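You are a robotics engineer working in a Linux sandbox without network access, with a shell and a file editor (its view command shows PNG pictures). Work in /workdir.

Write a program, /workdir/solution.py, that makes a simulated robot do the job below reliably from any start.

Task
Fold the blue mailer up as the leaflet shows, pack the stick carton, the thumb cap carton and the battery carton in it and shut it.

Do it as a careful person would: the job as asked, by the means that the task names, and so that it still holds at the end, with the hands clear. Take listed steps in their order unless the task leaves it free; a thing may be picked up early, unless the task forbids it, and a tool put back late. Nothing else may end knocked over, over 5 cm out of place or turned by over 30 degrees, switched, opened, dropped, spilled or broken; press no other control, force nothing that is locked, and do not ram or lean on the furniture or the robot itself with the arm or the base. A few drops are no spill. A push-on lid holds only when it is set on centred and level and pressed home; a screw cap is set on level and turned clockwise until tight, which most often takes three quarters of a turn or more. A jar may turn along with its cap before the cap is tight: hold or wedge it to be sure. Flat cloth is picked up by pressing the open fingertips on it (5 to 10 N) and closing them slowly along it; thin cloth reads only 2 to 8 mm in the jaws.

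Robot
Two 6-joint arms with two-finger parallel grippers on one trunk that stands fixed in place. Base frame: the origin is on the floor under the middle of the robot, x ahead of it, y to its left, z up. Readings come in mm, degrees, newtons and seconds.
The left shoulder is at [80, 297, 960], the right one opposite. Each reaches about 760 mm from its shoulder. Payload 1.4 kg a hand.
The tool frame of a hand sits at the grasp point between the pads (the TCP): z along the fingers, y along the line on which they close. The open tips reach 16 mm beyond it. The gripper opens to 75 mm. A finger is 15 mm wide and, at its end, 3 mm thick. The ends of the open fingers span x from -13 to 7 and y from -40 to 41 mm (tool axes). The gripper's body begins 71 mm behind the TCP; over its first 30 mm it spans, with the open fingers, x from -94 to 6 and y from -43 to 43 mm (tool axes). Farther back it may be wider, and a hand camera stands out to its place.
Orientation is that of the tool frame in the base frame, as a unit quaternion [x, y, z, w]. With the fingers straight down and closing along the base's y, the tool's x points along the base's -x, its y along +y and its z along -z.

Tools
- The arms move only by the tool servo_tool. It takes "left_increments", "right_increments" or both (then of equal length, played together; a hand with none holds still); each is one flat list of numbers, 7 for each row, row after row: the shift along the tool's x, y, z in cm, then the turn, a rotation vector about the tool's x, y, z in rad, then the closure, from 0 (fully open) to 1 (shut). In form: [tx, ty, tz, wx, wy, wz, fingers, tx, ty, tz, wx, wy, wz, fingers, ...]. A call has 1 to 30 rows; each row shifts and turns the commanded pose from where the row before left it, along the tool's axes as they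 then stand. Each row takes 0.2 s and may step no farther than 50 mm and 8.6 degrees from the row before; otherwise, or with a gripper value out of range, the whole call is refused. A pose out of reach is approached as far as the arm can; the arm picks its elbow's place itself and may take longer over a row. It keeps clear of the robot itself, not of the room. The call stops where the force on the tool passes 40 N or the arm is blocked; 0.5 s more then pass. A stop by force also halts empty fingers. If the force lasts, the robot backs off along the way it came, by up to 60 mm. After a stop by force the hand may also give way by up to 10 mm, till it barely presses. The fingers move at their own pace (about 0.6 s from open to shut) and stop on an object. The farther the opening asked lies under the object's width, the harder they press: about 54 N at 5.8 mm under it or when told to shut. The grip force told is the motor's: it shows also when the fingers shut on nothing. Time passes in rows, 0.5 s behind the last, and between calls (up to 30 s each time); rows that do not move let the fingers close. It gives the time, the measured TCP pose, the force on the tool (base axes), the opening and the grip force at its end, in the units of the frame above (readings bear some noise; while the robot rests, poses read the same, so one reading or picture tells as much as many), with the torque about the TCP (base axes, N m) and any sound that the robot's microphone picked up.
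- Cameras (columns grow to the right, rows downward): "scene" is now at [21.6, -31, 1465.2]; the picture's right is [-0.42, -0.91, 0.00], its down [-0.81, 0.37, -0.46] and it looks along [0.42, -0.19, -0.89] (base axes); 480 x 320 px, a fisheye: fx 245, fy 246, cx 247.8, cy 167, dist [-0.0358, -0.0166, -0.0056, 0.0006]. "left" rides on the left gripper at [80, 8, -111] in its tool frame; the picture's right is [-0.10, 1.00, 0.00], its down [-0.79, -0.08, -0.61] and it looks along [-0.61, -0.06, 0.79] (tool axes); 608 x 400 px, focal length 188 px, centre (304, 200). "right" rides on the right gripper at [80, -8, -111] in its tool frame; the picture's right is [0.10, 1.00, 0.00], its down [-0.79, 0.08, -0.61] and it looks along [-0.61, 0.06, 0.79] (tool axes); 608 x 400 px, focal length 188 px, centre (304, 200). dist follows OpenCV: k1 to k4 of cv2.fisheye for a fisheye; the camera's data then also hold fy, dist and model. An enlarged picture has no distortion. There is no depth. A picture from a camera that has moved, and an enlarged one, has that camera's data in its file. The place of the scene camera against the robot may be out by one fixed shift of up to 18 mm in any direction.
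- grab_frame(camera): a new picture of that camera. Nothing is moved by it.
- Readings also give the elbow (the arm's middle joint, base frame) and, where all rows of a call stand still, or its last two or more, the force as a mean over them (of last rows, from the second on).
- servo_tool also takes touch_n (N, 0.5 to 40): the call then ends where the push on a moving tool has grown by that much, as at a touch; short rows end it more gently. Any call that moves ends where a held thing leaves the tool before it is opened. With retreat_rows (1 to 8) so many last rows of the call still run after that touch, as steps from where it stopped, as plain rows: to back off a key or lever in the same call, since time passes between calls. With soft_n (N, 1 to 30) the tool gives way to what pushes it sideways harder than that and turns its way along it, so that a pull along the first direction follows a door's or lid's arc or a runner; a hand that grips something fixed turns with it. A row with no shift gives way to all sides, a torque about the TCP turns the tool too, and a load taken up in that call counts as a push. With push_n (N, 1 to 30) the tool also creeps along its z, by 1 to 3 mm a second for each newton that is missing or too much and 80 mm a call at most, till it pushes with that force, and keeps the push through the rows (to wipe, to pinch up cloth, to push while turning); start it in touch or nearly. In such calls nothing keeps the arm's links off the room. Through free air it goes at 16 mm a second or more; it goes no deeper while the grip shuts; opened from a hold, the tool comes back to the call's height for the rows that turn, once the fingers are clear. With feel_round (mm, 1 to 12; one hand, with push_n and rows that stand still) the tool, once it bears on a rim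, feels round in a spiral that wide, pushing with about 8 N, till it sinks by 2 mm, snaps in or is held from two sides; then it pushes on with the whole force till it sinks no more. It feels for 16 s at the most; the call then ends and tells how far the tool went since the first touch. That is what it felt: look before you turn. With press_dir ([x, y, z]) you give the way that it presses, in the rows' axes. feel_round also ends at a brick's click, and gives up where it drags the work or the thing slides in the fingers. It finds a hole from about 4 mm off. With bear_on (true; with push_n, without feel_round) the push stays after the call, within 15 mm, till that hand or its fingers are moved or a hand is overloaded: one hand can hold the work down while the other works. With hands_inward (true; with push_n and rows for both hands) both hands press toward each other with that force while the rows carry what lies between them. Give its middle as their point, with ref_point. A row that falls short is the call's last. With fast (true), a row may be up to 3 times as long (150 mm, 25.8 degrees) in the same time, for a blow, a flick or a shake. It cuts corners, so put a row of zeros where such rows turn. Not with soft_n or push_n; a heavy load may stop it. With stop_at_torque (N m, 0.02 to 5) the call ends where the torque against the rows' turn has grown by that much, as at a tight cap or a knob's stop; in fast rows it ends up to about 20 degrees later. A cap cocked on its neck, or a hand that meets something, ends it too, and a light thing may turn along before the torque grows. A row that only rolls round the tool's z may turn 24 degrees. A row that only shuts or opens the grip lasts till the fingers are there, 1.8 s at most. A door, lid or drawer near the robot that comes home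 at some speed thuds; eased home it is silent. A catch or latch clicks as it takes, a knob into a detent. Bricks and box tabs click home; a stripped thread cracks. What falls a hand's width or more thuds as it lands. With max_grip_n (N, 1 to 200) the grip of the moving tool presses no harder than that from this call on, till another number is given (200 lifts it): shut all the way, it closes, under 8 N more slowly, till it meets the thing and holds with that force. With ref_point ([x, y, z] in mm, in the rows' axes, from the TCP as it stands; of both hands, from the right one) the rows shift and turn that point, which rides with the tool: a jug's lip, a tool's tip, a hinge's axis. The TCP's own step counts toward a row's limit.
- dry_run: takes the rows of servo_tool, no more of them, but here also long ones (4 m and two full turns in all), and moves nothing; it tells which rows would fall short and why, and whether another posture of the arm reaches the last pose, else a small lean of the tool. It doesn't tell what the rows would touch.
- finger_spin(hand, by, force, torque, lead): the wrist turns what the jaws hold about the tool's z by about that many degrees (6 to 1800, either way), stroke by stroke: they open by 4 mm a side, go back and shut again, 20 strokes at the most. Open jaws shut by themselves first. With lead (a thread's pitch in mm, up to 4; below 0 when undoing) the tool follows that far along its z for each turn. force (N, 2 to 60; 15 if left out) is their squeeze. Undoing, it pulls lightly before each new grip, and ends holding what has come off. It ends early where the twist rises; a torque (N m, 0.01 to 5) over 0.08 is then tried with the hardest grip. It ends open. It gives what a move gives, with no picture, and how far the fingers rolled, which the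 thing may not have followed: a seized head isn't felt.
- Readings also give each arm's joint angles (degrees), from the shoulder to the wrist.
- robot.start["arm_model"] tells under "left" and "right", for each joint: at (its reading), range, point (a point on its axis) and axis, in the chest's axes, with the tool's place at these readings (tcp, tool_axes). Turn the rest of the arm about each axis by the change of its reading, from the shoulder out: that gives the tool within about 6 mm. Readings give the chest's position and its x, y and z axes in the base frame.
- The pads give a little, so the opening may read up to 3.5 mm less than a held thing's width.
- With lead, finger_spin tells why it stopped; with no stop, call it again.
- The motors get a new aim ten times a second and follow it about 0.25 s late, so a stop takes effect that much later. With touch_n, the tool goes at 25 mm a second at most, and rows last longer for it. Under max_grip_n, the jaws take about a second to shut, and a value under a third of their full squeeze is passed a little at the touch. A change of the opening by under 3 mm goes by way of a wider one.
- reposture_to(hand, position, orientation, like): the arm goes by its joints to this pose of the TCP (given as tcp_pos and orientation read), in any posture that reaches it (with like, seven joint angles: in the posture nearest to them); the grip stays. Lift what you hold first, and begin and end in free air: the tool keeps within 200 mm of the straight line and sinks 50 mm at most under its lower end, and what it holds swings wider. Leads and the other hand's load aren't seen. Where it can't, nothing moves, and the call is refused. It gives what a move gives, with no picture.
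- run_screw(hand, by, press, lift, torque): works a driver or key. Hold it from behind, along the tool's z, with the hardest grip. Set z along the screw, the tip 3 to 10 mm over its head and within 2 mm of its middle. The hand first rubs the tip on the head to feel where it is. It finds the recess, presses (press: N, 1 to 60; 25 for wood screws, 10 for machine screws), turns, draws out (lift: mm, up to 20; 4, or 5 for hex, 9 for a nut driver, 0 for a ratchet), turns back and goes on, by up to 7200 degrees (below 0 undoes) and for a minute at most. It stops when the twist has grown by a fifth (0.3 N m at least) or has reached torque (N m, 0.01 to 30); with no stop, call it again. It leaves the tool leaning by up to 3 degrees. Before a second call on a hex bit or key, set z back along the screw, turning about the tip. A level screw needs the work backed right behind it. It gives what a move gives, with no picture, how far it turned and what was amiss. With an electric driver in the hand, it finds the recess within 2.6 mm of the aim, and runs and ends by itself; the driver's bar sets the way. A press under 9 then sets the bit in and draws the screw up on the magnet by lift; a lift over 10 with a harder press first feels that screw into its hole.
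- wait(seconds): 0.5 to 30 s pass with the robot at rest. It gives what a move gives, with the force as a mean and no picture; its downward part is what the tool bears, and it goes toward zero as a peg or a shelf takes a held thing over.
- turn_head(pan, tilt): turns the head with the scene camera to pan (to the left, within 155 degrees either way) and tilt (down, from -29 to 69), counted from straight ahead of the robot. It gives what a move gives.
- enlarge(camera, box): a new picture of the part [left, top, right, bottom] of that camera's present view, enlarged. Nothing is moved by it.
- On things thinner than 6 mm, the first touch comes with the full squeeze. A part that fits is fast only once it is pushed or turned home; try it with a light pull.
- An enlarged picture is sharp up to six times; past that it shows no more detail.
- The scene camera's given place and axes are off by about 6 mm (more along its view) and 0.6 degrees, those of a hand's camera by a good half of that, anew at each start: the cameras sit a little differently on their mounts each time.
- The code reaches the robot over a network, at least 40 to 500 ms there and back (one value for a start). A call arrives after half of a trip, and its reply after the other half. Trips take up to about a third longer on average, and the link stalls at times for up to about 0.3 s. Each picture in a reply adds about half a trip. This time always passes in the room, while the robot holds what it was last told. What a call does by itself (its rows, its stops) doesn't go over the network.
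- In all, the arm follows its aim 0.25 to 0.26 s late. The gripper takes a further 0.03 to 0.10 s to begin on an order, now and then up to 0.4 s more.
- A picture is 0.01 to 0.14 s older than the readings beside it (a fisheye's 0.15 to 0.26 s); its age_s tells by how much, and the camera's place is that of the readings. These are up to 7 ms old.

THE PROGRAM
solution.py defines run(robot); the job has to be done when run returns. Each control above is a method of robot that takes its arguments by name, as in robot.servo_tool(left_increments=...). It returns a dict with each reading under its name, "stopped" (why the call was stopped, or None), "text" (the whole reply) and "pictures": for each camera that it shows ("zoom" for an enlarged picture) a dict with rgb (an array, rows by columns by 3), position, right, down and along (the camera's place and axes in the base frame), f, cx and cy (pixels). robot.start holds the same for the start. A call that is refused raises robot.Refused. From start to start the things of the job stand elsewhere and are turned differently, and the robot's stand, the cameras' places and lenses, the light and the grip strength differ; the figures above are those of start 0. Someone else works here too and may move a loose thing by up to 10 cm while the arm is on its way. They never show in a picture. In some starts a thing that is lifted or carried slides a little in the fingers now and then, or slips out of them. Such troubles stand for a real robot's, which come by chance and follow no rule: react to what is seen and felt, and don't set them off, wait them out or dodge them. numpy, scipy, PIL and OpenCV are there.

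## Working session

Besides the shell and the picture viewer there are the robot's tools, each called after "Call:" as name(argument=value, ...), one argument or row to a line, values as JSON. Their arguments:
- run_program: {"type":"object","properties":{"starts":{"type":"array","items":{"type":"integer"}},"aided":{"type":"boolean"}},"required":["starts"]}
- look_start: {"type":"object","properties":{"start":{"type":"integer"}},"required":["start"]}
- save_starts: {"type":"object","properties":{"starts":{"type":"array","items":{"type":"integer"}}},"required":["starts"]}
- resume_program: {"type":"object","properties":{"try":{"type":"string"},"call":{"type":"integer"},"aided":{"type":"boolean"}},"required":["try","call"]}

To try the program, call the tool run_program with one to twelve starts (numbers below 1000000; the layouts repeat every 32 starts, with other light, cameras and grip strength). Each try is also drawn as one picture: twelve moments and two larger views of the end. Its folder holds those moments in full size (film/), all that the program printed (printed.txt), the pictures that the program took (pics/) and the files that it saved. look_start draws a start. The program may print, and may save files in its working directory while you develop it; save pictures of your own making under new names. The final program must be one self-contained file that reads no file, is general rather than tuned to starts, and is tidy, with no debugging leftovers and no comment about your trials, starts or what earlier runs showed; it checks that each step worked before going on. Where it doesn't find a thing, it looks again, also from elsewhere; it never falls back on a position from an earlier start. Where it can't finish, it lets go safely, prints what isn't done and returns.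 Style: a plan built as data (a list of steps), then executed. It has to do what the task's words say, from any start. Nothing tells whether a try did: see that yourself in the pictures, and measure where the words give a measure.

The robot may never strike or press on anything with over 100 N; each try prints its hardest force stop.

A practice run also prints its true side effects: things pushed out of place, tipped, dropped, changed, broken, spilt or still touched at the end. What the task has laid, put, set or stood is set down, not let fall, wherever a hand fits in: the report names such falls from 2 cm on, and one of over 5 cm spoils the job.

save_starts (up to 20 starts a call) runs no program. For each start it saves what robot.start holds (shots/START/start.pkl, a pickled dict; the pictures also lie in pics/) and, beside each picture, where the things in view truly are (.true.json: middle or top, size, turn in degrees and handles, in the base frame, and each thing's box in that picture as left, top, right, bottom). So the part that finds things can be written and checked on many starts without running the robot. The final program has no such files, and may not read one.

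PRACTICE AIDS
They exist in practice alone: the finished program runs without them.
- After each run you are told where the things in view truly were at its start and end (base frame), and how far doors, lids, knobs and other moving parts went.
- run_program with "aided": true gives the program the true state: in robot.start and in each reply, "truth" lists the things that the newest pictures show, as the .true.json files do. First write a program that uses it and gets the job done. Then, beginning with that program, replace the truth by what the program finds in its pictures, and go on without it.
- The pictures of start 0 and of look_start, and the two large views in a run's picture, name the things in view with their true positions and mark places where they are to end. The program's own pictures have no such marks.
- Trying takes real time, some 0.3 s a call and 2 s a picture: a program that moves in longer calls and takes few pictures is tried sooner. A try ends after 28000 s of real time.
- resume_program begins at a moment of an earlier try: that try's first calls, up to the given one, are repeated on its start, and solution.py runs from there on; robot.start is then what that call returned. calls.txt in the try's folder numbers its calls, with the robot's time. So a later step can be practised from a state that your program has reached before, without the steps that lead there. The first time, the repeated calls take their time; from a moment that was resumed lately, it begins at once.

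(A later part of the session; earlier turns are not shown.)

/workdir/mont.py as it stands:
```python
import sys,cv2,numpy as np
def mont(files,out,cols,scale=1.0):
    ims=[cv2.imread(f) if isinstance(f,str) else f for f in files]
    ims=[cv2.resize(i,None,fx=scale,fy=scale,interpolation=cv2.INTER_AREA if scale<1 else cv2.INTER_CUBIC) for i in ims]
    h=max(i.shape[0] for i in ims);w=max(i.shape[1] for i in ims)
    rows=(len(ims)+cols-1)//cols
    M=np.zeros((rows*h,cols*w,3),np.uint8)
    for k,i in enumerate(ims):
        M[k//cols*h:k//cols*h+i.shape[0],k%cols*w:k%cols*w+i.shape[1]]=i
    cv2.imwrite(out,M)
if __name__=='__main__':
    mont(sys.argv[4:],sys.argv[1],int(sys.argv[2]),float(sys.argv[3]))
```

Call:
resume_program(
  try="055_start11",
  call=90,
  aided=true,
)

```text
start 11: the program crashed; ended at 444 s after 60 calls; force stops 0; side effects: spares box left back ear is still touched; spares box left dust is still touched; picture: runs/065_start11/film.png
truly, at the start (base frame, mm): blue mailer middle [407.0, 59.0, 741.0], turned -83.0 degrees; stick carton middle [381.0, -243.0, 748.0], turned 163.0 degrees; blue mailer inside top [411.0, 59.0, 743.0], turned -83.0 degrees; thumb cap carton middle [583.0, -174.0, 748.0], turned 2.0 degrees; battery carton middle [354.0, -139.0, 748.0], turned -106.0 degrees; blue mailer front wall middle [321.0, 48.0, 741.0], turned to 0.0 degrees (shut 90.0, open 0.0); blue mailer right front ear middle [336.0, -59.0, 741.0], turned to -0.0 degrees (shut 90.0, open 0.0); blue mailer left front ear middle [308.0, 155.0, 741.0], turned to -0.0 degrees (shut 90.0, open 0.0); blue mailer right inner wall middle [432.0, -140.0, 741.0], turned to -0.0 degrees (shut 90.0, open 0.0); blue mailer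 right wall top middle [428.0, -103.0, 741.0], turned to -0.0 degrees (shut 90.0, open 0.0); blue mailer right outer wall middle [423.0, -64.0, 741.0], turned to -0.0 degrees (shut 90.0, open 0.0); blue mailer left outer wall middle [391.0, 182.0, 741.0], turned to -0.0 degrees (shut 90.0, open 0.0); blue mailer left wall top middle [386.0, 220.0, 741.0], turned to -0.0 degrees (shut 90.0, open 0.0); blue mailer back wall middle [493.0, 70.0, 741.0], turned to -0.0 degrees (shut 90.0, open 0.0); blue mailer right back ear middle [505.0, -37.0, 741.0], turned to 0.0 degrees (shut 90.0, open 0.0); blue mailer left inner wall middle [381.0, 258.0, 741.0], turned to -0.0 degrees (shut 90.0, open 0.0)
truly, at the end (base frame, mm): blue mailer middle [412.0, 21.0, 742.0], turned -88.0 degrees; stick carton middle [381.0, -243.0, 748.0], turned 163.0 degrees; blue mailer inside top [416.0, 21.0, 743.0], turned -88.0 degrees; thumb cap carton middle [583.0, -174.0, 748.0], turned 2.0 degrees; battery carton middle [499.0, -279.0, 748.0], turned 178.0 degrees; blue mailer left back ear middle [436.0, 108.0, 774.0], turned to 87.9 degrees (shut 90.0, open 0.0); blue mailer left outer wall middle [407.0, 140.0, 759.0], turned to 28.8 degrees (shut 90.0, open 0.0); blue mailer left front ear middle [356.0, 101.0, 782.0], turned to 95.8 degrees (shut 90.0, open 0.0); blue mailer left wall top middle [406.0, 174.0, 777.0], turned to 1.2 degrees (shut 90.0, open 0.0); blue mailer left lid wing middle [454.0, 126.0, 861.0], turned to -0.1 degrees (shut 90.0, open 0.0); blue mailer back wall middle [462.0, 23.0, 777.0], turned to 92.6 degrees (shut 90.0, open 0.0); blue mailer left inner wall middle [405.0, 207.0, 797.0], turned to 1.3 degrees (shut 90.0, open 0.0); blue mailer lid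 middle [458.0, 23.0, 863.0], turned to -0.0 degrees (shut 90.0, open 0.0); blue mailer front wall middle [340.0, 18.0, 771.0], turned to 54.7 degrees (shut 90.0, open 0.0); blue mailer right lid wing middle [462.0, -80.0, 862.0], turned to 0.7 degrees (shut 90.0, open 0.0); blue mailer right front ear middle [363.0, -70.0, 783.0], turned to 80.3 degrees (shut 90.0, open 0.0)
truly, parts that move: blue mailer front wall turns from 90 (shut) to 0 (open) degrees: 0 at the start, 0 to 95.4 on the way, 54.7 at the end; blue mailer right front ear turns from 90 (shut) to 0 (open) degrees: -0 at the start, -21.2 to 165.3 on the way, 80.3 at the end; blue mailer left front ear turns from 90 (shut) to 0 (open) degrees: -0 at the start, -0 to 164.4 on the way, 95.8 at the end; blue mailer right inner wall turns from 90 (shut) to 0 (open) degrees: -0 at the start, -0 to 5.8 on the way, 1 at the end; blue mailer right wall top turns from 90 (shut) to 0 (open) degrees: -0 at the start, -0 to 6.7 on the way, 0.9 at the end; blue mailer right outer wall turns from 90 (shut) to 0 (open) degrees: -0 at the start, -0 to 65.1 on the way, 2.6 at the end; blue mailer left outer wall turns from 90 (shut) to 0 (open) degrees: -0 at the start, -0.6 to 66.6 on the way, 28.8 at the end; blue mailer left wall top turns from 90 (shut) to 0 (open) degrees: -0 at the start, -0 to 6.6 on the way, 1.2 at the end
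79 RIW=1 ROW=18 RWT=1
## handed call 127 M(401,30,741) -90 t0 BW=67 FW=90 RBE=80 RFE=79 RIW=1 RLW=1 ROW=18 RWT=1
to 150 tip[-60.7  46.7  31.9] aim[-58.2  38.1  29.4] F[-2.  -0.5 -0.3] w0 M(400,30,741) -89 t0 BW=58 FW=90 LBE=150 RBE=80 RFE=80 ROW=20 RWT=1
free tip[-157.1   28.1  101.4] aim[-156.3   29.2  103.3] F[ 0.8 -0.2 -1.9] w0 M(400,30,742) -89 t0 FW=90 LBE=87 RBE=80 RFE=80 ROW=20 RWT=1
to 145 tip[-54.1 -38.2  21.5] aim[-60.8 -25.   21.5] F[-0.3 -1.6  2. ] w0 M(401,30,742) -89 t0 BW=62 FW=90 LBE=87 LFE=164 RBE=80 RFE=80 RIW=1 ROW=20 RWT=1
free tip[-159.1  -18.9   90.4] aim[-159.   -18.5   91.5] F[ 0.5  0.2 -1.5] w0 M(401,30,742) -89 t0 FW=90 LBE=87 LFE=96 RBE=80 RFE=80 RIW=1 ROW=20 RWT=1
lifted tcp[ 76.5 -49.5  91.9] d[-0.5  2.   2.2] rot[0.6 0.2 0.2] F[-0.4 -1.1 -1.4] w2.7 M(403,30,756) -89 t14 BW=62 FW=76 LFE=96 RBE=80 RFE=80 RIW=1 ROW=20 RWT=1
55 tip[-120.4   -5.2  104.4] aim[-120.9   -3.   105.8] F[-0.9  1.5 -0.4] w0 M(408,22,742) -90 t0 FW=89 LBE=87 LFE=96 LIW=6 LOW=67 LWT=7 RBE=80 RFE=80 ROW=20 RWT=1
curled tip[-240.5  -29.3  168.5] aim[-240.  -28.  170.] F[ 0.4 -0.4 -2.6] w0 M(408,23,742) -90 t0 BW=64 FW=89 LFE=96 LIW=1 RBE=80 RFE=80 RIW=1 RLW=1 ROW=20 RWT=1
## left call 146 M(408,23,742) -90 t0 BW=64 FW=89 LFE=96 LIW=1 RBE=80 RFE=80 RIW=1 RLW=1 ROW=20 RWT=1
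ear tcp[-85.7  40.3  59.8] d[-0.7 -1.2 -2.3] rot[-0.3  0.1  0. ] F[-0.6 -1.3  1.8] w2.3 M(408,23,741) -90 t0 BW=64 FW=89 LBE=91 LFE=96 LOW=29 LWT=1 RBE=80 RFE=80 ROW=20 RWT=1
up tcp[-84.8  10.2  45.1] d[ 0.2 -3.8 -5. ] rot[-0.1 -0.2 -0.7] F[ 1.7  0.6 11.4] w2.3 M(408,23,741) -90 t0 BW=92 FW=89 LBE=90 LFE=96 LIW=1 LOW=29 LWT=1 RBE=79 RFE=80 ROW=3
## earheld call 150 M(412,21,742) -88 t0 BW=93 FW=55 LBE=88 LFE=96 LIW=1 LOW=29 LWT=1 RFE=80 RLW=1
Traceback (most recent call last):
  File "solution.py", line 1029, in run
    j.move(left=[E(j,1,a,0,(a-w)/4) for a in np.linspace(w,92,6)]+[E(j,1,92,0,15)]); tstat(j,'up','left'); ungrasp(j,-1); shot(j); done('earheld'); need('FW',80)
                                                                                                                                                    ~~~~^^^^^^^^^
  File "solution.py", line 591, in need
    assert FAKE or (v and v[0]>lo),(n,v)
           ^^^^^^^^^^^^^^^^^^^^^^^
AssertionError: ('FW', [54.7])
```

```bash
cd /workdir; head -24 runs/065_start11/printed.txt | cut -c1-200; python3 mont.py m.png 4 0.7 $(ls runs/065_start11/pics/*zoom*.png | head -8) $(ls runs/065_start11/pics/*zoom*.png | tail -4)
```

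```text
open tcp[-35.  -38.2  70.3] d[-1.9 -0.2 -0.7] rot[ 0.4  0.3 -0.3] F[-0.7 -3.6 -0.5] w30.0 M(392,64,743) -92 t1 BW=68 FW=89 RFE=-3 RLW=1 ROW=1
to 125 tcp[-37.7 -29.3  57.6] d[ -4.6 -22.   -4.6] rot[-4.6  0.6 -0.2] F[-1.4 -8.8  4.2] w30.8 M(393,64,741) -92 t0 BW=68 FW=95 RFE=-21 RLW=1
to 155 tcp[-46.6 -18.4  21.8] d[-13.6 -29.3 -19.9] rot[-6.1  3.3 -1. ] F[-0.6 -7.9  7. ] w30.4 M(404,65,741) -96 t0 BW=68 FW=95 RFE=-21
free tcp[-35.2 -53.7  68.4] d[-2.1 -2.7 -2.6] rot[-0.5  0.7 -0.1] F[-0.3  2.4 -0.3] w30.0 M(406,65,742) -97 t0 BW=68 FW=64 LOW=-1 RFE=-9 RLW=1 RWT=1
pinch tcp[-73.9 -42.7  63.8] d[2.4 8.8 1.6] rot[ 3.9 -0.8 -2.2] F[-1.1  1.6 11.2] w2.7 M(403,66,741) -95 t0 FW=86 RFE=-9 RLW=1 RWT=1
## over call 100 M(404,67,742) -94 t0 BW=68 FW=86 RFE=-9 RLW=1 RWT=1
to 150 tip[59.8 47.4 32.8] aim[58.2 37.1 28.9] F[ 1.4 -1.   2.2] w0 M(406,68,741) -93 t0 BW=56 FW=86 RBE=139 RFE=-9 RLW=1 RWT=1
free tip[156.9  27.6 100.4] aim[156.3  28.1 102.5] F[-0.7 -0.3 -2.5] w0 M(406,68,741) -93 t0 FW=86 RBE=80 RFE=-9 RLW=1 RWT=1
to 145 tip[ 54.2 -38.7  23. ] aim[ 60.8 -25.   21.5] F[1.1 0.1 0.9] w0 M(407,69,741) -92 t0 BW=65 FW=86 RBE=80 RFE=165 RWT=1
free tip[159.3 -17.1  92.7] aim[159.  -18.5  91.5] F[-2.  -0.4 -2.3] w0 M(407,69,741) -92 t0 BW=65 FW=86 RBE=80 RFE=96 RWT=1
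lifted tcp[-77.  -48.5  90.7] d[-0.1  3.   1. ] rot[ 1.3 -0.3 -0.4] F[ 0.1  0.7 -0.2] w2.7 M(407,74,757) -94 t14 BW=66 FW=75 LOW=2 RFE=96 RWT=1
55 tip[122.   -4.4 103.7] aim[120.9  -3.  105.8] F[ 0.7 -0.3 -2.8] w0 M(408,76,741) -94 t0 FW=89 LOW=1 RBE=80 RFE=96 RIW=6 RLW=1 ROW=65 RWT=7
curled tip[241.1 -27.8 169.9] aim[240. -28. 170.] F[ 0.4 -1.7 -2.4] w0 M(408,76,741) -94 t0 BW=66 FW=89 LOW=1 RFE=96 RIW=1
## right call 120 M(408,76,741) -94 t0 BW=66 FW=89 LOW=1 RFE=96 RIW=1
grasp tcp[ 73.7 -52.5  63.7] d[-2.6 -1.   1.4] rot[-0.4  0.9 -0.1] F[-0.6 -1.7 14.1] w2.7 M(401,29,741) -90 t0 BW=67 FW=90 RBE=80 RFE=79 RIW=1 ROW=18 RWT=1
## handed call 127 M(401,30,741) -90 t0 BW=67 FW=90 RBE=80 RFE=79 RIW=1 RLW=1 ROW=18 RWT=1
to 150 tip[-60.7  46.7  31.9] aim[-58.2  38.1  29.4] F[-2.  -0.5 -0.3] w0 M(400,30,741) -89 t0 BW=58 FW=90 LBE=150 RBE=80 RFE=80 ROW=20 RWT=1
free tip[-157.1   28.1  101.4] aim[-156.3   29.2  103.3] F[ 0.8 -0.2 -1.9] w0 M(400,30,742) -89 t0 FW=90 LBE=87 RBE=80 RFE=80 ROW=20 RWT=1
to 145 tip[-54.1 -38.2  21.5] aim[-60.8 -25.   21.5] F[-0.3 -1.6  2. ] w0 M(401,30,742) -89 t0 BW=62 FW=90 LBE=87 LFE=164 RBE=80 RFE=80 RIW=1 ROW=20 RWT=1
free tip[-159.1  -18.9   90.4] aim[-159.   -18.5   91.5] F[ 0.5  0.2 -1.5] w0 M(401,30,742) -89 t0 FW=90 LBE=87 LFE=96 RBE=80 RFE=80 RIW=1 ROW=20 RWT=1
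lifted tcp[ 76.5 -49.5  91.9] d[-0.5  2.   2.2] rot[0.6 0.2 0.2] F[-0.4 -1.1 -1.4] w2.7 M(403,30,756) -89 t14 BW=62 FW=76 LFE=96 RBE=80 RFE=80 RIW=1 ROW=20 RWT=1
55 tip[-120.4   -5.2  104.4] aim[-120.9   -3.   105.8] F[-0.9  1.5 -0.4] w0 M(408,22,742) -90 t0 FW=89 LBE=87 LFE=96 LIW=6 LOW=67 LWT=7 RBE=80 RFE=80 ROW=20 RWT=1
curled tip[-240.5  -29.3  168.5] aim[-240.  -28.  170.] F[ 0.4 -0.4 -2.6] w0 M(408,23,742) -90 t0 BW=64 FW=89 LFE=96 LIW=1 RBE=80 RFE=80 RIW=1 RLW=1 ROW=20 RWT=1
## left call 146 M(408,23,742) -90 t0 BW=64 FW=89 LFE=96 LIW=1 RBE=80 RFE=80 RIW=1 RLW=1 ROW=20 RWT=1
```

View /workdir/m.png

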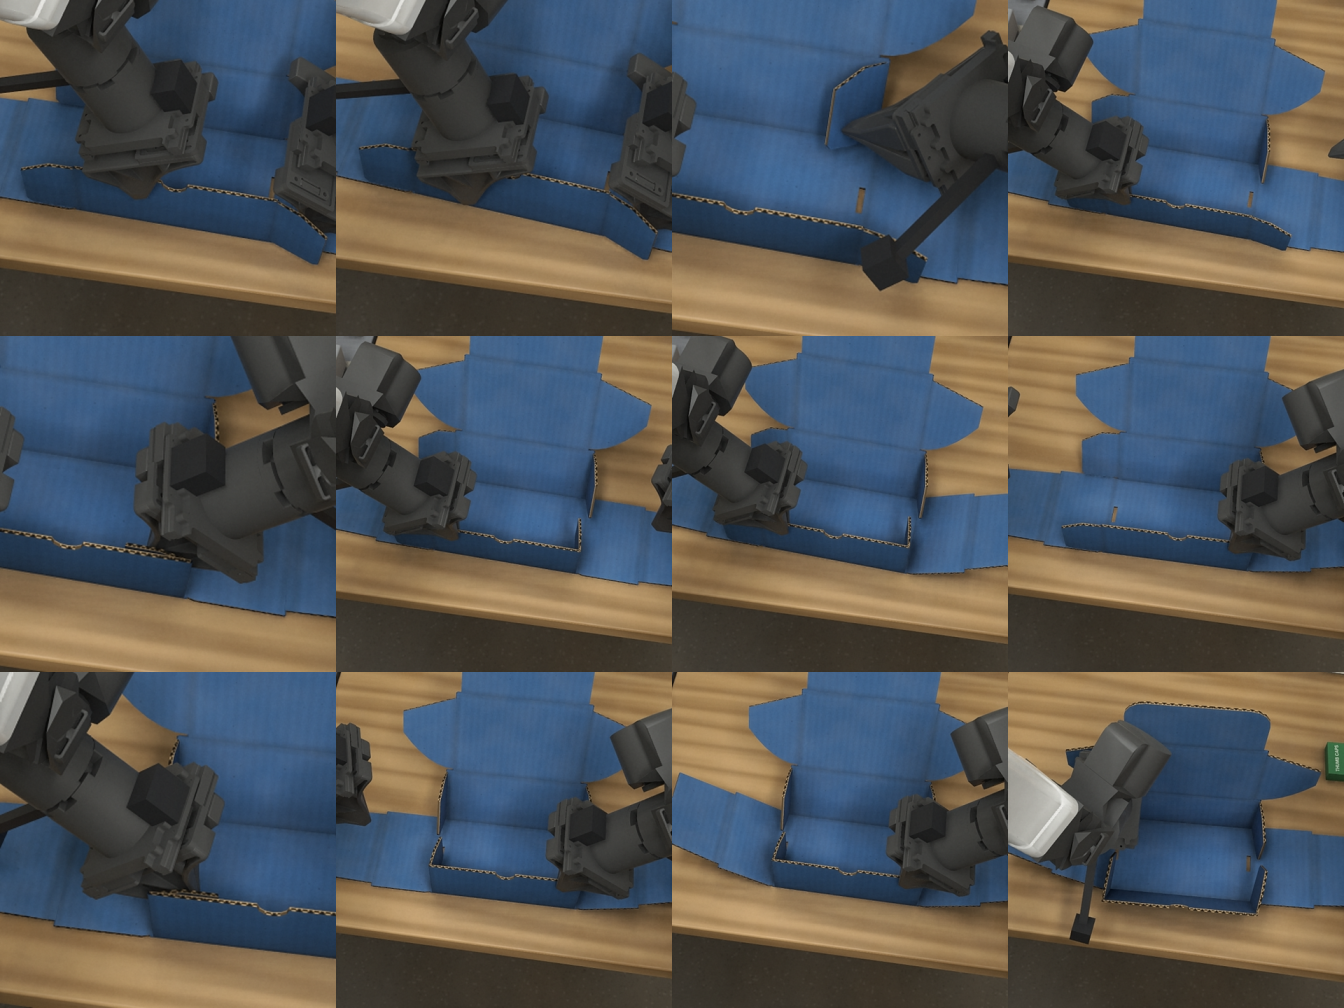

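```bash
cd /workdir; cat dev/x22.py; cat mk.sh
```

```text
def HS(j,s): return lambda F=(0,0,0),dz=0: j.aim((118,0,3+dz),turn(Y*36)@tool_axes(-Z,X),75,F,(6,0,15),s)
def overfold(j,wait=15):
    b=j.body; R0=turn(Y*-28)@tool_axes(-Z,-X); sg=np.sign(R0[1,1])
    def P(a,F=0,T=0,g=30,gap=0):
        u=vec(0,-cos(a),sin(a)); n=vec(0,-sin(a),-cos(a))
        return j.aim(vec(-30,-51.5,1.5)+53*u+(1.5+gap)*n,R0,g,-F*n-T*u,(5,-sg*g/2,16))
    press(j,'right',HS(j,1),22)
    j.move(left=[P(90,2,g=0),P(90,2,g=0),P(90,3,g=15),P(90,3),P(90,3)]); tstat(j,'open','left')
    F=lambda a:0.28*min(elastic(a),np.radians(a-48))/.053+np.interp(a,(125,155),(0,9))
    for A in (range(95,126,5),range(130,156,5)):
        j.move(left=[P(a,F(a),np.interp(a,(90,110,140),(1,2,0))) for a in A]); shot(j,(0,-20,40),140); tstat(j,f'to {A[-1]}','left')
    b.robot.wait(seconds=wait)
    j.move(left=[P(a,(a-90)/10) for a in range(150,89,-10)]+[P(90,gap=13)]); tstat(j,'free','left')
    j.move(left=[G(j,1,30).slowly(12)]+[G(j,1,g) for g in (20,10,0,0,0)]+[G(j,1,0,12)]); tstat(j,'pinch','left'); unpress(j,'right',HS(j,1))
def chain_aims(j,s):
    u=lambda a:vec(cos(a),0,sin(a))
    RR=lambda t:turn(Y*t)@turn(X*np.interp(t,(0,50),(30,25)))@tool_axes(-Z,-Y)
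    def U(p,t,g=0,F=(0,0,0)): return j.aim(vec(p)-3*Y,RR(t),g,F,(0,g/2,16),s)
    def K(al,rho,r,t,g=0,F=1.5):
        be=al+rho; p=vec(88.2,0,1.5)+71.1*u(al)+6.8*u(al+rho/2)+r*u(be)+5*u(be-90)
        return U(p,t,g,F*u(be+90))
    def V(t,g,z,F=(-3,0,-2),close=None): return j.aim((89.7,0,z),RR(t),g if close is None else close,F,(0,-g/2,16),s)
    return U,K,V
def curl(j,s):
    b=j.body; h=hand_of(s); o=hand_of(-s); mv=lambda w,**k:j.move(**{h:w},**k); U,K,V=chain_aims(j,s); H=lambda *a,**k:G(j,s,*a,**k)
    j.move(**{o:[H(),H(dz=28,roll=3).slowly(8)],h:b.swing(h,U((275,-10,70),55))}); tstat(j,'lifted',o)
    mv([U((265,-10,16),55),U((260,-10,10),55).slowly(),U((205,-5,12),55).slowly(8)])
    j.move(**{o:[H(dz=5).slowly(8),H().slowly(),H(0,12)]})
    mv([K(8,35,45,55),K(20,42,45,55),K(38,50,42,52),K(55,55,40,50)],step=12); stat(j,'55',h)
    mv([U((175,0,75),52),U((235,-10,55),55),U((255,-15,70),52),U((240,-25,170),45)],step=20); shot(j); stat(j,'curled',h)
def E(j,s,wall,g=0,F=0,back=0):
    W=turn(X*(wall-90)); R=W@turn(X*42)@tool_axes(-Z,-Y)
    return j.aim(vec(-85,51.5,1.5)+W@vec(0,-25,38)-back*R[:,2],R,g,(0,0,-F),TIP,s)
def roll(j,s):
    b=j.body; h=hand_of(s); mv=lambda w,**k:j.move(**{h:w},**k); U,K,V=chain_aims(j,s)
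    mv(b.swing(h,U((240,-25,160),45))+[U((255,-15,70),52),U((240,-5,45),55),U((185,0,50),55)]); stat(j,'under',h)
    mv([K(38,50,42,52),K(55,55,40,50),K(60,56,40,50,30),K(65,58,40,50,60),K(78,60,38,50,60),V(50,60,52),V(40,58,42),V(25,49,38)],step=12); shot(j,(70*s,0,50),120); tstat(j,'120',h)
    mv([V(10,38,28),V(3,34,22),V(0,34,12,(-1,0,-3))],step=12); tstat(j,'150',h); mark(j,f'prelock{s}')
    mv([V(0,g,14,(-1,0,-2)) for g in (26,18)]+[V(0,12,14,(0,0,-2),0)]*4,grip=11); tstat(j,'11',h)
    for g in (14,18,24):
        if b.arms[h].opening>9.6: mv([V(0,10,13,(0,0,-2),0)]*5,grip=g); tstat(j,g,h)
    mv([V(0,10,13,(0,0,-12),0)]*2); tstat(j,'lock',h)
    mv([V(0,10,13,(0,0,0),0)]*2+[V(0,10,13,(0,0,0),25)]*4+[V(0,10,100,(0,0,0),25)]); tstat(j,'up',h)
    T=lambda z,F=0:j.aim((83.5,0,z),turn(Z*-25)@turn(Y*15)@tool_axes(-Z,X),0,(0,0,-F),TIP,s)
    mv([T(100),T(84),T(75,2).slowly(),T(75,18),T(75,18),T(75),T(110)],grip=200); shot(j,(70*s,0,50),120); tstat(j,'pressed',h)
def grasp(j,s,F=12):
    h=hand_of(-s); j.move(**{h:j.body.swing(h,G(j,s,40,dz=70))+[G(j,s,40,dz=35),G(j,s,40).slowly(10)]+[G(j,s,g) for g in(25,10,0,0,0)]+[G(j,s,0,F)]},grip=200); tstat(j,'grasp',h)
def ungrasp(j,s):
    h=hand_of(-s); j.move(**{h:[G(j,s),G(j,s)]+[G(j,s,30)]*3+[G(j,s,30,dz=70),G(j,s,30,dz=110).shifted(j.box.R@vec(-110*s,-20,0))]})
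def run(robot):
    j=begin(robot,Job); b=j.body
    def done(n): j.box=true_blank(SPY.truth); mark(j,n); j.at_step=n
    if j.at_step=='bw':
        overfold(j); done('over')
    if j.at_step=='over':
        ear(j,1,1,150,wall=68); ear(j,1,-1,145,wall=90); curl(j,1); done('right')
    if j.at_step=='right':
        j.move(left=[G(j,1),G(j,1,dz=8)]); j.box=level_frame(392,20,740,-90); j.move(left=[G(j,1,dz=8).slowly(12),G(j,1,0,3).slowly()]); j.box=true_blank(SPY.truth); j.move(left=[G(j,1,0,12)])
        grasp(j,-1); ungrasp(j,1); shot(j); done('handed')
    if j.at_step=='handed':
        ear(j,-1,1,150,wall=66); ear(j,-1,-1,145,wall=90); curl(j,-1); done('left')
    if j.at_step=='left':
        w=KNOWN.get('BW',65)
        j.move(left=b.swing('left',E(j,1,w,36,back=70))+[E(j,1,w,36,back=40),E(j,1,w,36).slowly(10)]+[E(j,1,w,g) for g in (25,12,0,0,0)]); tstat(j,'ear','left')
        j.move(left=[E(j,1,a,0,(a-w)/4) for a in np.linspace(w,92,6)]+[E(j,1,92,0,15)]); tstat(j,'up','left'); ungrasp(j,-1); shot(j); done('earheld'); need('FW',80)
    if j.at_step=='earheld':
        roll(j,1); done('rolled'); need('RWT',80)
    if j.at_step=='rolled':
        j.move(right=b.swing('right',W(j,1,40,dz=70))+[W(j,1,40,dz=40),W(j,1,40).slowly(10)]+[W(j,1,g) for g in(25,15,0,0,0)]+[W(j,1,0,14)],grip=200); tstat(j,'grasp','right')
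        j.move(left=[E(j,1,90),E(j,1,90)]+[E(j,1,90,25)]*3+[E(j,1,90,25,back=90)]); shot(j); done('side')
        roll(j,-1); done('rolled2')
def W(j,s,g=0,F=0,dz=0,roll=0): return j.aim((84.8,-3,38+dz),turn(Y*roll)@turn(X*30)@tool_axes(-Z,-Y),g,(0,0,-F),TIP,s)
#!/bin/bash
# mk.sh experiment.py [run_dir state_name]
cd /workdir; cat dev/p[0-9]* dev/dbg.py dev/xlib.py $1 > solution.py
if [ -n "$2" ]; then python3 - "$2" "$3" <<'P'
import sys,base64,pickle,glob
d=sorted(glob.glob(f'runs/{sys.argv[1]}*'))[-1]
b=open(f'{d}/st_{sys.argv[2]}.pkl','rb').read()
open('solution.py','a').write(f"\nSTATE={base64.b64encode(b)!r}\n"); print('resume',d,'call',pickle.loads(b)['n'])
P
fi
python3 -m py_compile solution.py
```

```bash
cd /workdir; cat dev/p0_geom.py dev/p1_arm.py dev/p4_job.py
```

```text
import re

import cv2
import numpy as np
from scipy.optimize import least_squares
from scipy.spatial.transform import Rotation

HANDS = {"left": 1, "right": -1}
X, Y, Z = np.eye(3)


class Failed(Exception):
    """A step that could not be done."""


# ---------------------------------------------------------------- geometry

def vec(*values):
    return np.hstack(values).astype(float)


def unit(v):
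    v = np.asarray(v, float)
    return v / np.linalg.norm(v)


def turn(rotvec):
    """Rotation matrix of a rotation vector in degrees."""
    return cv2.Rodrigues(np.radians(np.asarray(rotvec, float)))[0]


def turn_of(R):
    """Rotation vector, in degrees, of a rotation matrix."""
    return np.degrees(Rotation.from_matrix(R).as_rotvec())


def cos(deg):
    return np.cos(np.radians(deg))


def sin(deg):
    return np.sin(np.radians(deg))


def heading(v):
    return np.degrees(np.arctan2(v[1], v[0]))


def wrap(deg, period=360):
    return (deg + period / 2) % period - period / 2


def lean(azimuth, tilt):
    """The downward direction, leant by tilt so that it points toward azimuth."""
    return vec(sin(tilt) * cos(azimuth), sin(tilt) * sin(azimuth), -cos(tilt))


def tool_axes(z, x):
    """Tool axes with the fingers along z and the camera's side toward x."""
    z = unit(z)
    y = unit(np.cross(z, x))
    return np.column_stack([np.cross(y, z), y, z])


class Frame:
    """A rigid placement: origin p and axes R."""

    def __init__(self, p=(0, 0, 0), R=np.eye(3)):
        self.p, self.R = np.array(p, float), np.array(R, float)

    def __call__(self, points):
        return np.asarray(points, float) @ self.R.T + self.p

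    def __matmul__(self, other):
        return Frame(self(other.p), self.R @ other.R)

    def inverse(self):
        return Frame(-self.R.T @ self.p, self.R.T)

    def toward(self, other, share):
        return Frame(self.p + share * (other.p - self.p), self.R @ turn(share * turn_of(self.R.T @ other.R)))


def level_frame(x, y, z, yaw):
    return Frame((x, y, z), turn(Z * yaw))


# -------------------------------------------------------------- kinematics

WRIST_TO_TCP = vec(44, 0, 166.3)
TIP = vec(0, 0, 16)
OPENING = 75.0


def shoulder(hand):
    return vec(60, 300 * HANDS[hand], 960)


def chain(hand, q):
    """Tool frame, joint points and joint axes at the angles q."""
    s = HANDS[hand]
    links = (((0, 0, 0), -s * Z, 0), ((20, 0, 0), Y, 0), ((0, 0, 264), Y, 0),
             ((-60, 0, 245), Y, 0), ((0, 0, 74), -s * X, 90), ((0, 0, 0), -s * Z, 0))
    p, R, points, axes = shoulder(hand), np.eye(3), [], []
    for angle, (link, axis, zero) in zip(q, links):
        p = p + R @ link
        points.append(p)
        axes.append(R @ axis)
        R = R @ turn(axis * (angle - zero))
    return Frame(p + R @ WRIST_TO_TCP, R), np.array(points), np.array(axes)


def solve_joints(hand, tool):
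    """Joint angles for a tool frame, and how far (degrees) they stay from their limits."""
    s = HANDS[hand]
    wrist = tool(-WRIST_TO_TCP) - shoulder(hand)
    yaw = heading(wrist)
    M = turn(-Z * yaw) @ tool.R
    pitch = wrap(np.degrees(np.arctan2(M[0, 2], M[2, 2])) - 120) + 120
    side = -np.degrees(np.arcsin(np.clip(M[1, 2], -1, 1)))
    roll = np.degrees(np.arctan2(M[1, 0], M[1, 1]))
    r, z = np.hypot(*wrist[:2]) - 20 - 74 * sin(pitch), wrist[2] - 74 * cos(pitch)
    upper, fore, span = 264.0, 252.24, np.hypot(r, z)
    bend = np.arccos(np.clip((span ** 2 - upper ** 2 - fore ** 2) / (2 * upper * fore), -1, 1))
    lift = np.degrees(np.arctan2(r, z) - np.arctan2(fore * np.sin(bend), upper + fore * np.cos(bend)))
    elbow = np.degrees(bend) + 13.76
    q = vec(-s * yaw, lift, elbow, pitch - lift - elbow, 90 - s * side, -s * roll)
    margin = min(88 - abs(q[3]), 88 - abs(side), 118 - abs(roll), 175 - elbow, (upper + fore - span) / 2)
    return q, margin


HAND_POINTS = np.array([(0, 0, 10), (88, 0, -124), (-70, 0, -85), (-44, 0, -130), (-20, 45, -65), (-20, -45, -65),
                        -WRIST_TO_TCP])
HAND_RADII = vec(0, 3, 24, 15, 0, 0, 15)


def chest_clearance(tool):
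    """How far (mm) the hand stays from the robot's chest."""
    points = tool(HAND_POINTS)
    return (np.hypot(np.maximum(points[:, 0] - 135, 0), np.maximum(points[:, 2] - 875, 0)) - 42 - HAND_RADII).min()


def joint_torques(points, axes, at, force):
    return np.cross(axes, at - points) @ force / 1000


def gravity_torques(tool, points, axes):
    masses = ((1.5, points[1:3].mean(0), 2), (1.0, points[2:4].mean(0), 3), (0.45, points[3], 3),
              (0.4, points[4], 4), (0.7, tool((-40, 0, -95)), 6))
    return sum(joint_torques(points, axes, at, -9.81 * kg * Z) * (np.arange(6) < n) for kg, at, n in masses)


# -------------------------------------------------------------------- arms

STIFFNESS = np.radians([80, 80, 80, 15, 10, 10])
TRAIL = vec(0.22, 0.75, 0.45, 0.33, 0.45, 0.38)
SAG = vec(0, 0.1, 0.1, 0.45, 0.15, 0)


class Aim:
    """A waypoint: a tool frame, the opening and the force that the fingertips are to give."""

    def __init__(self, tool, opening=0.0, force=(0, 0, 0), touch=TIP, step=None):
        self.tool, self.opening, self.force = tool, float(opening), np.array(force, float)
        self.touch, self.step = np.array(touch, float), step

    def slowly(self, step=4):
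        return Aim(self.tool, self.opening, self.force, self.touch, step)

    def toward(self, other, share):
        return Aim(self.tool.toward(other.tool, share), self.opening + share * (other.opening - self.opening),
                   self.force + share * (other.force - self.force), self.touch + share * (other.touch - self.touch))

    def shifted(self, shift, force=(0, 0, 0)):
        return Aim(Frame(self.tool.p + shift, self.tool.R), self.opening, force, self.touch)

    def opened(self, opening):
        return Aim(self.tool, opening, self.force, self.touch)


class Arm:
    """One arm: what it reads, what it was told, and how both differ from where it truly is."""

    def __init__(self, hand, reply):
        self.hand = hand
        self.errors = np.zeros(18)
        self.read(reply)
        self.settle()

    def read(self, reply):
        self.reading = Frame(reply[self.hand + "_tcp_pos"],
                             Rotation.from_quat(reply[self.hand + "_orientation"]).as_matrix())
        self.opening = reply[self.hand + "_grip_width"]
        self.force = vec(reply[self.hand + "_wrist_force"])

    def settle(self):
        """Take the measured pose as the commanded one, as the robot does after a stop."""
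        self.command = self.reading
        self.aim = Aim(self.tool, getattr(self, "aim", self).opening)
        self.joints = solve_joints(self.hand, self.reading)[0]
        self.slack = np.zeros(6)

    def base_error(self, errors):
        pivot = shoulder(self.hand)
        return Frame(pivot + errors[:3], turn(errors[3:6])) @ Frame(-pivot)

    def true_tool(self, reading, errors):
        q = solve_joints(self.hand, reading)[0]
        q = q + errors[6:12] + SAG * gravity_torques(*chain(self.hand, q))
        return self.base_error(errors) @ chain(self.hand, q)[0]

    def mount_error(self, errors):
        return Frame(errors[12:15], turn(errors[15:18]))

    @property
    def tool(self):
        return self.true_tool(self.reading, self.errors)

    def joints_for(self, tool):
        q, margin = solve_joints(self.hand, self.base_error(self.errors).inverse() @ tool)
        return q - self.errors[6:12] - SAG * gravity_torques(*chain(self.hand, q)), margin

    def margin(self, aims):
        room = []
        for aim in aims:
            q, margin = self.joints_for(aim.tool)
            tool = chain(self.hand, q)[0]
            room.append(min(solve_joints(self.hand, tool)[1], chest_clearance(tool)) if margin > 0 else margin)
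        return min(room)

    def path(self, aims, usual):
        """The waypoints filled in so that no step is longer than step mm or 6 degrees."""
        filled, last = [], self.aim
        for aim in aims:
            step = aim.step or usual
            length = max(np.linalg.norm(aim.tool.p - last.tool.p) / step,
                         np.linalg.norm(turn_of(last.tool.R.T @ aim.tool.R)) / min(6, step / 3),
                         np.linalg.norm(aim.force - last.force) / 5)
            count = max(1, int(np.ceil(length - 1e-6)))
            filled += [last.toward(aim, (i + 1) / count) for i in range(count)]
            last = aim
        return filled

    def rows_to(self, aim):
        """Servo rows to one waypoint, leading the joints by their friction and by the wanted force."""
        q = self.joints_for(aim.tool)[0]
        tool, points, axes = chain(self.hand, q)
        self.slack = np.clip(self.slack + 2 * (q - self.joints), -TRAIL, TRAIL)
        lead = joint_torques(points, axes, tool(aim.touch), aim.force) / STIFFNESS
        goal = chain(self.hand, q + self.slack + lead)[0]
        size = max(np.linalg.norm(goal.p - self.command.p) / 48,
                   np.linalg.norm(turn_of(self.command.R.T @ goal.R)) / 8.4)
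        count, start, rows = max(1, int(np.ceil(size))), self.command, []
        for i in range(count):
            following = start.toward(goal, (i + 1) / count)
            step = self.command.inverse() @ following
            rows.append([*step.p / 10, *np.radians(turn_of(step.R)), np.clip(1 - aim.opening / OPENING, 0, 1)])
            self.command = following
        self.aim, self.joints = aim, q
        return rows


class Body:
    """The robot with both arms."""

    def __init__(self, robot):
        self.robot = robot
        self.arms = {hand: Arm(hand, robot.start) for hand in HANDS}
        self.head_error = Frame()
        self.reply = robot.start

    def note(self, reply):
        self.reply = reply
        for arm in self.arms.values():
            arm.read(reply)

    def move(self, step=30, grip=None, **ways):
        """Play lists of waypoints, one list for each hand named; False if the robot would not go on."""
        paths = {hand: self.arms[hand].path(aims, step) for hand, aims in ways.items()}
        for _ in range(6):
            aims = {hand: arm.aim for hand, arm in self.arms.items()}
            reached = self.play(paths, grip)
            if reached is None:
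                return True
            print("STOPPED", self.reply["stopped"] or [l for l in self.reply["text"].splitlines() if "reach" in l])
            for arm in self.arms.values():
                arm.settle()
            if "left the tool" not in (self.reply["stopped"] or ""):
                break
            paths = {hand: paths[hand][reached:] or paths[hand][-1:] if hand in paths else [aims[hand]]
                     for hand in HANDS}
        return False

    def play(self, paths, grip):
        """Send the rows of these paths; the number of the waypoint at which the robot stopped, if it did."""
        rows, owners = {hand: [] for hand in paths}, []
        for i in range(max(map(len, paths.values()))):
            for hand, path in paths.items():
                rows[hand] += self.arms[hand].rows_to(path[min(i, len(path) - 1)])
            owners += [i] * (max(map(len, rows.values())) - len(owners))
            for played in rows.values():
                played += [[0] * 6 + played[-1][6:]] * (len(owners) - len(played))
        for first in range(0, len(owners), 30):
            self.note(self.robot.servo_tool(**({"max_grip_n": grip} if grip else {}), **{
                hand + "_increments": [float(v) for row in played[first:first + 30] for v in row]
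                for hand, played in rows.items()}))
            if self.reply["stopped"] or "out of reach" in self.reply["text"]:
                row = re.search(r"row (\d+)", self.reply["stopped"] or self.reply["text"])
                return owners[min(first + int(row[1]) - 1, len(owners) - 1)] if row else 0
        return None

    def swing(self, hand, aim):
        """Waypoints to an aim along a straight line of the joints."""
        arm = self.arms[hand]
        start, end = (solve_joints(hand, a.tool)[0] for a in (arm.aim, aim))
        count = int(np.abs(end - start).max() / 5) + 1
        return [Aim(chain(hand, start + (end - start) * (i + 1) / count)[0], aim.opening) for i in range(count)]

    def reposture(self, hand, tool):
        arm = self.arms[hand]
        self.note(self.robot.reposture_to(hand=hand, position=tool.p.tolist(),
                                          orientation=Rotation.from_matrix(tool.R).as_quat().tolist()))
        arm.settle()
        arm.command = tool

    def picture(self, camera):
        data = self.robot.grab_frame(camera=camera)["pictures"][camera]
        return View(data, self.camera_error(camera))

    def camera_error(self, camera):
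        if camera == "scene":
            return self.head_error
        arm = self.arms[camera]
        return arm.tool @ arm.mount_error(arm.errors) @ arm.reading.inverse()

    def face(self, point):
        """Turn the head toward a point and take a picture."""
        way = point - self.robot.start["pictures"]["scene"]["position"][2] * Z
        tilt = np.degrees(np.arctan2(-way[2], np.hypot(*way[:2])))
        self.note(self.robot.turn_head(pan=float(heading(way)), tilt=float(min(tilt, 68))))
        self.wide = self.picture("scene")
        return self.wide

    def close_up(self, point, radius):
        """An enlarged picture from the head of what lies within radius of a point."""
        middle = self.wide.project(point)
        half = self.wide.f * radius / np.linalg.norm(point - self.wide.frame.p)
        height, width = self.wide.rgb.shape[:2]
        box = np.clip(vec(middle - half, middle + half), 0, (width, height) * 2)
        data = self.robot.enlarge(camera="scene", box=[int(v) for v in box])["pictures"]["zoom"]
        return View(data, self.head_error)


# --------------------------------------------------------------------- job

MIRROR = np.diag([-1.0, 1, 1])


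class Job:
    """What is known of the mailer, and the moves that are made on it (in the mailer's own axes)."""

    def __init__(self, robot):
        self.body = Body(robot)
        self.box = None

    def aim(self, point, R, opening=0, force=(0, 0, 0), touch=TIP, side=1):
        """The waypoint that puts the tool's point touch at a point of the mailer; side -1 mirrors it."""
        if side < 0:
            point, force = MIRROR @ vec(point), MIRROR @ vec(force)
            R, touch = MIRROR @ R * (1, -1, 1), vec(touch) * (1, -1, 1)
        return Aim(self.box @ Frame(point, R) @ Frame(-vec(touch)), opening, self.box.R @ vec(force), touch)

    def move(self, step=30, **ways):
        return self.body.move(step=step, **ways)


def lower_pad(R, opening=OPENING):
    """The tip of the pad that hangs lower, in the tool's axes."""
    return vec(0, -np.sign(R[2, 1]) * opening / 2, 16)
```

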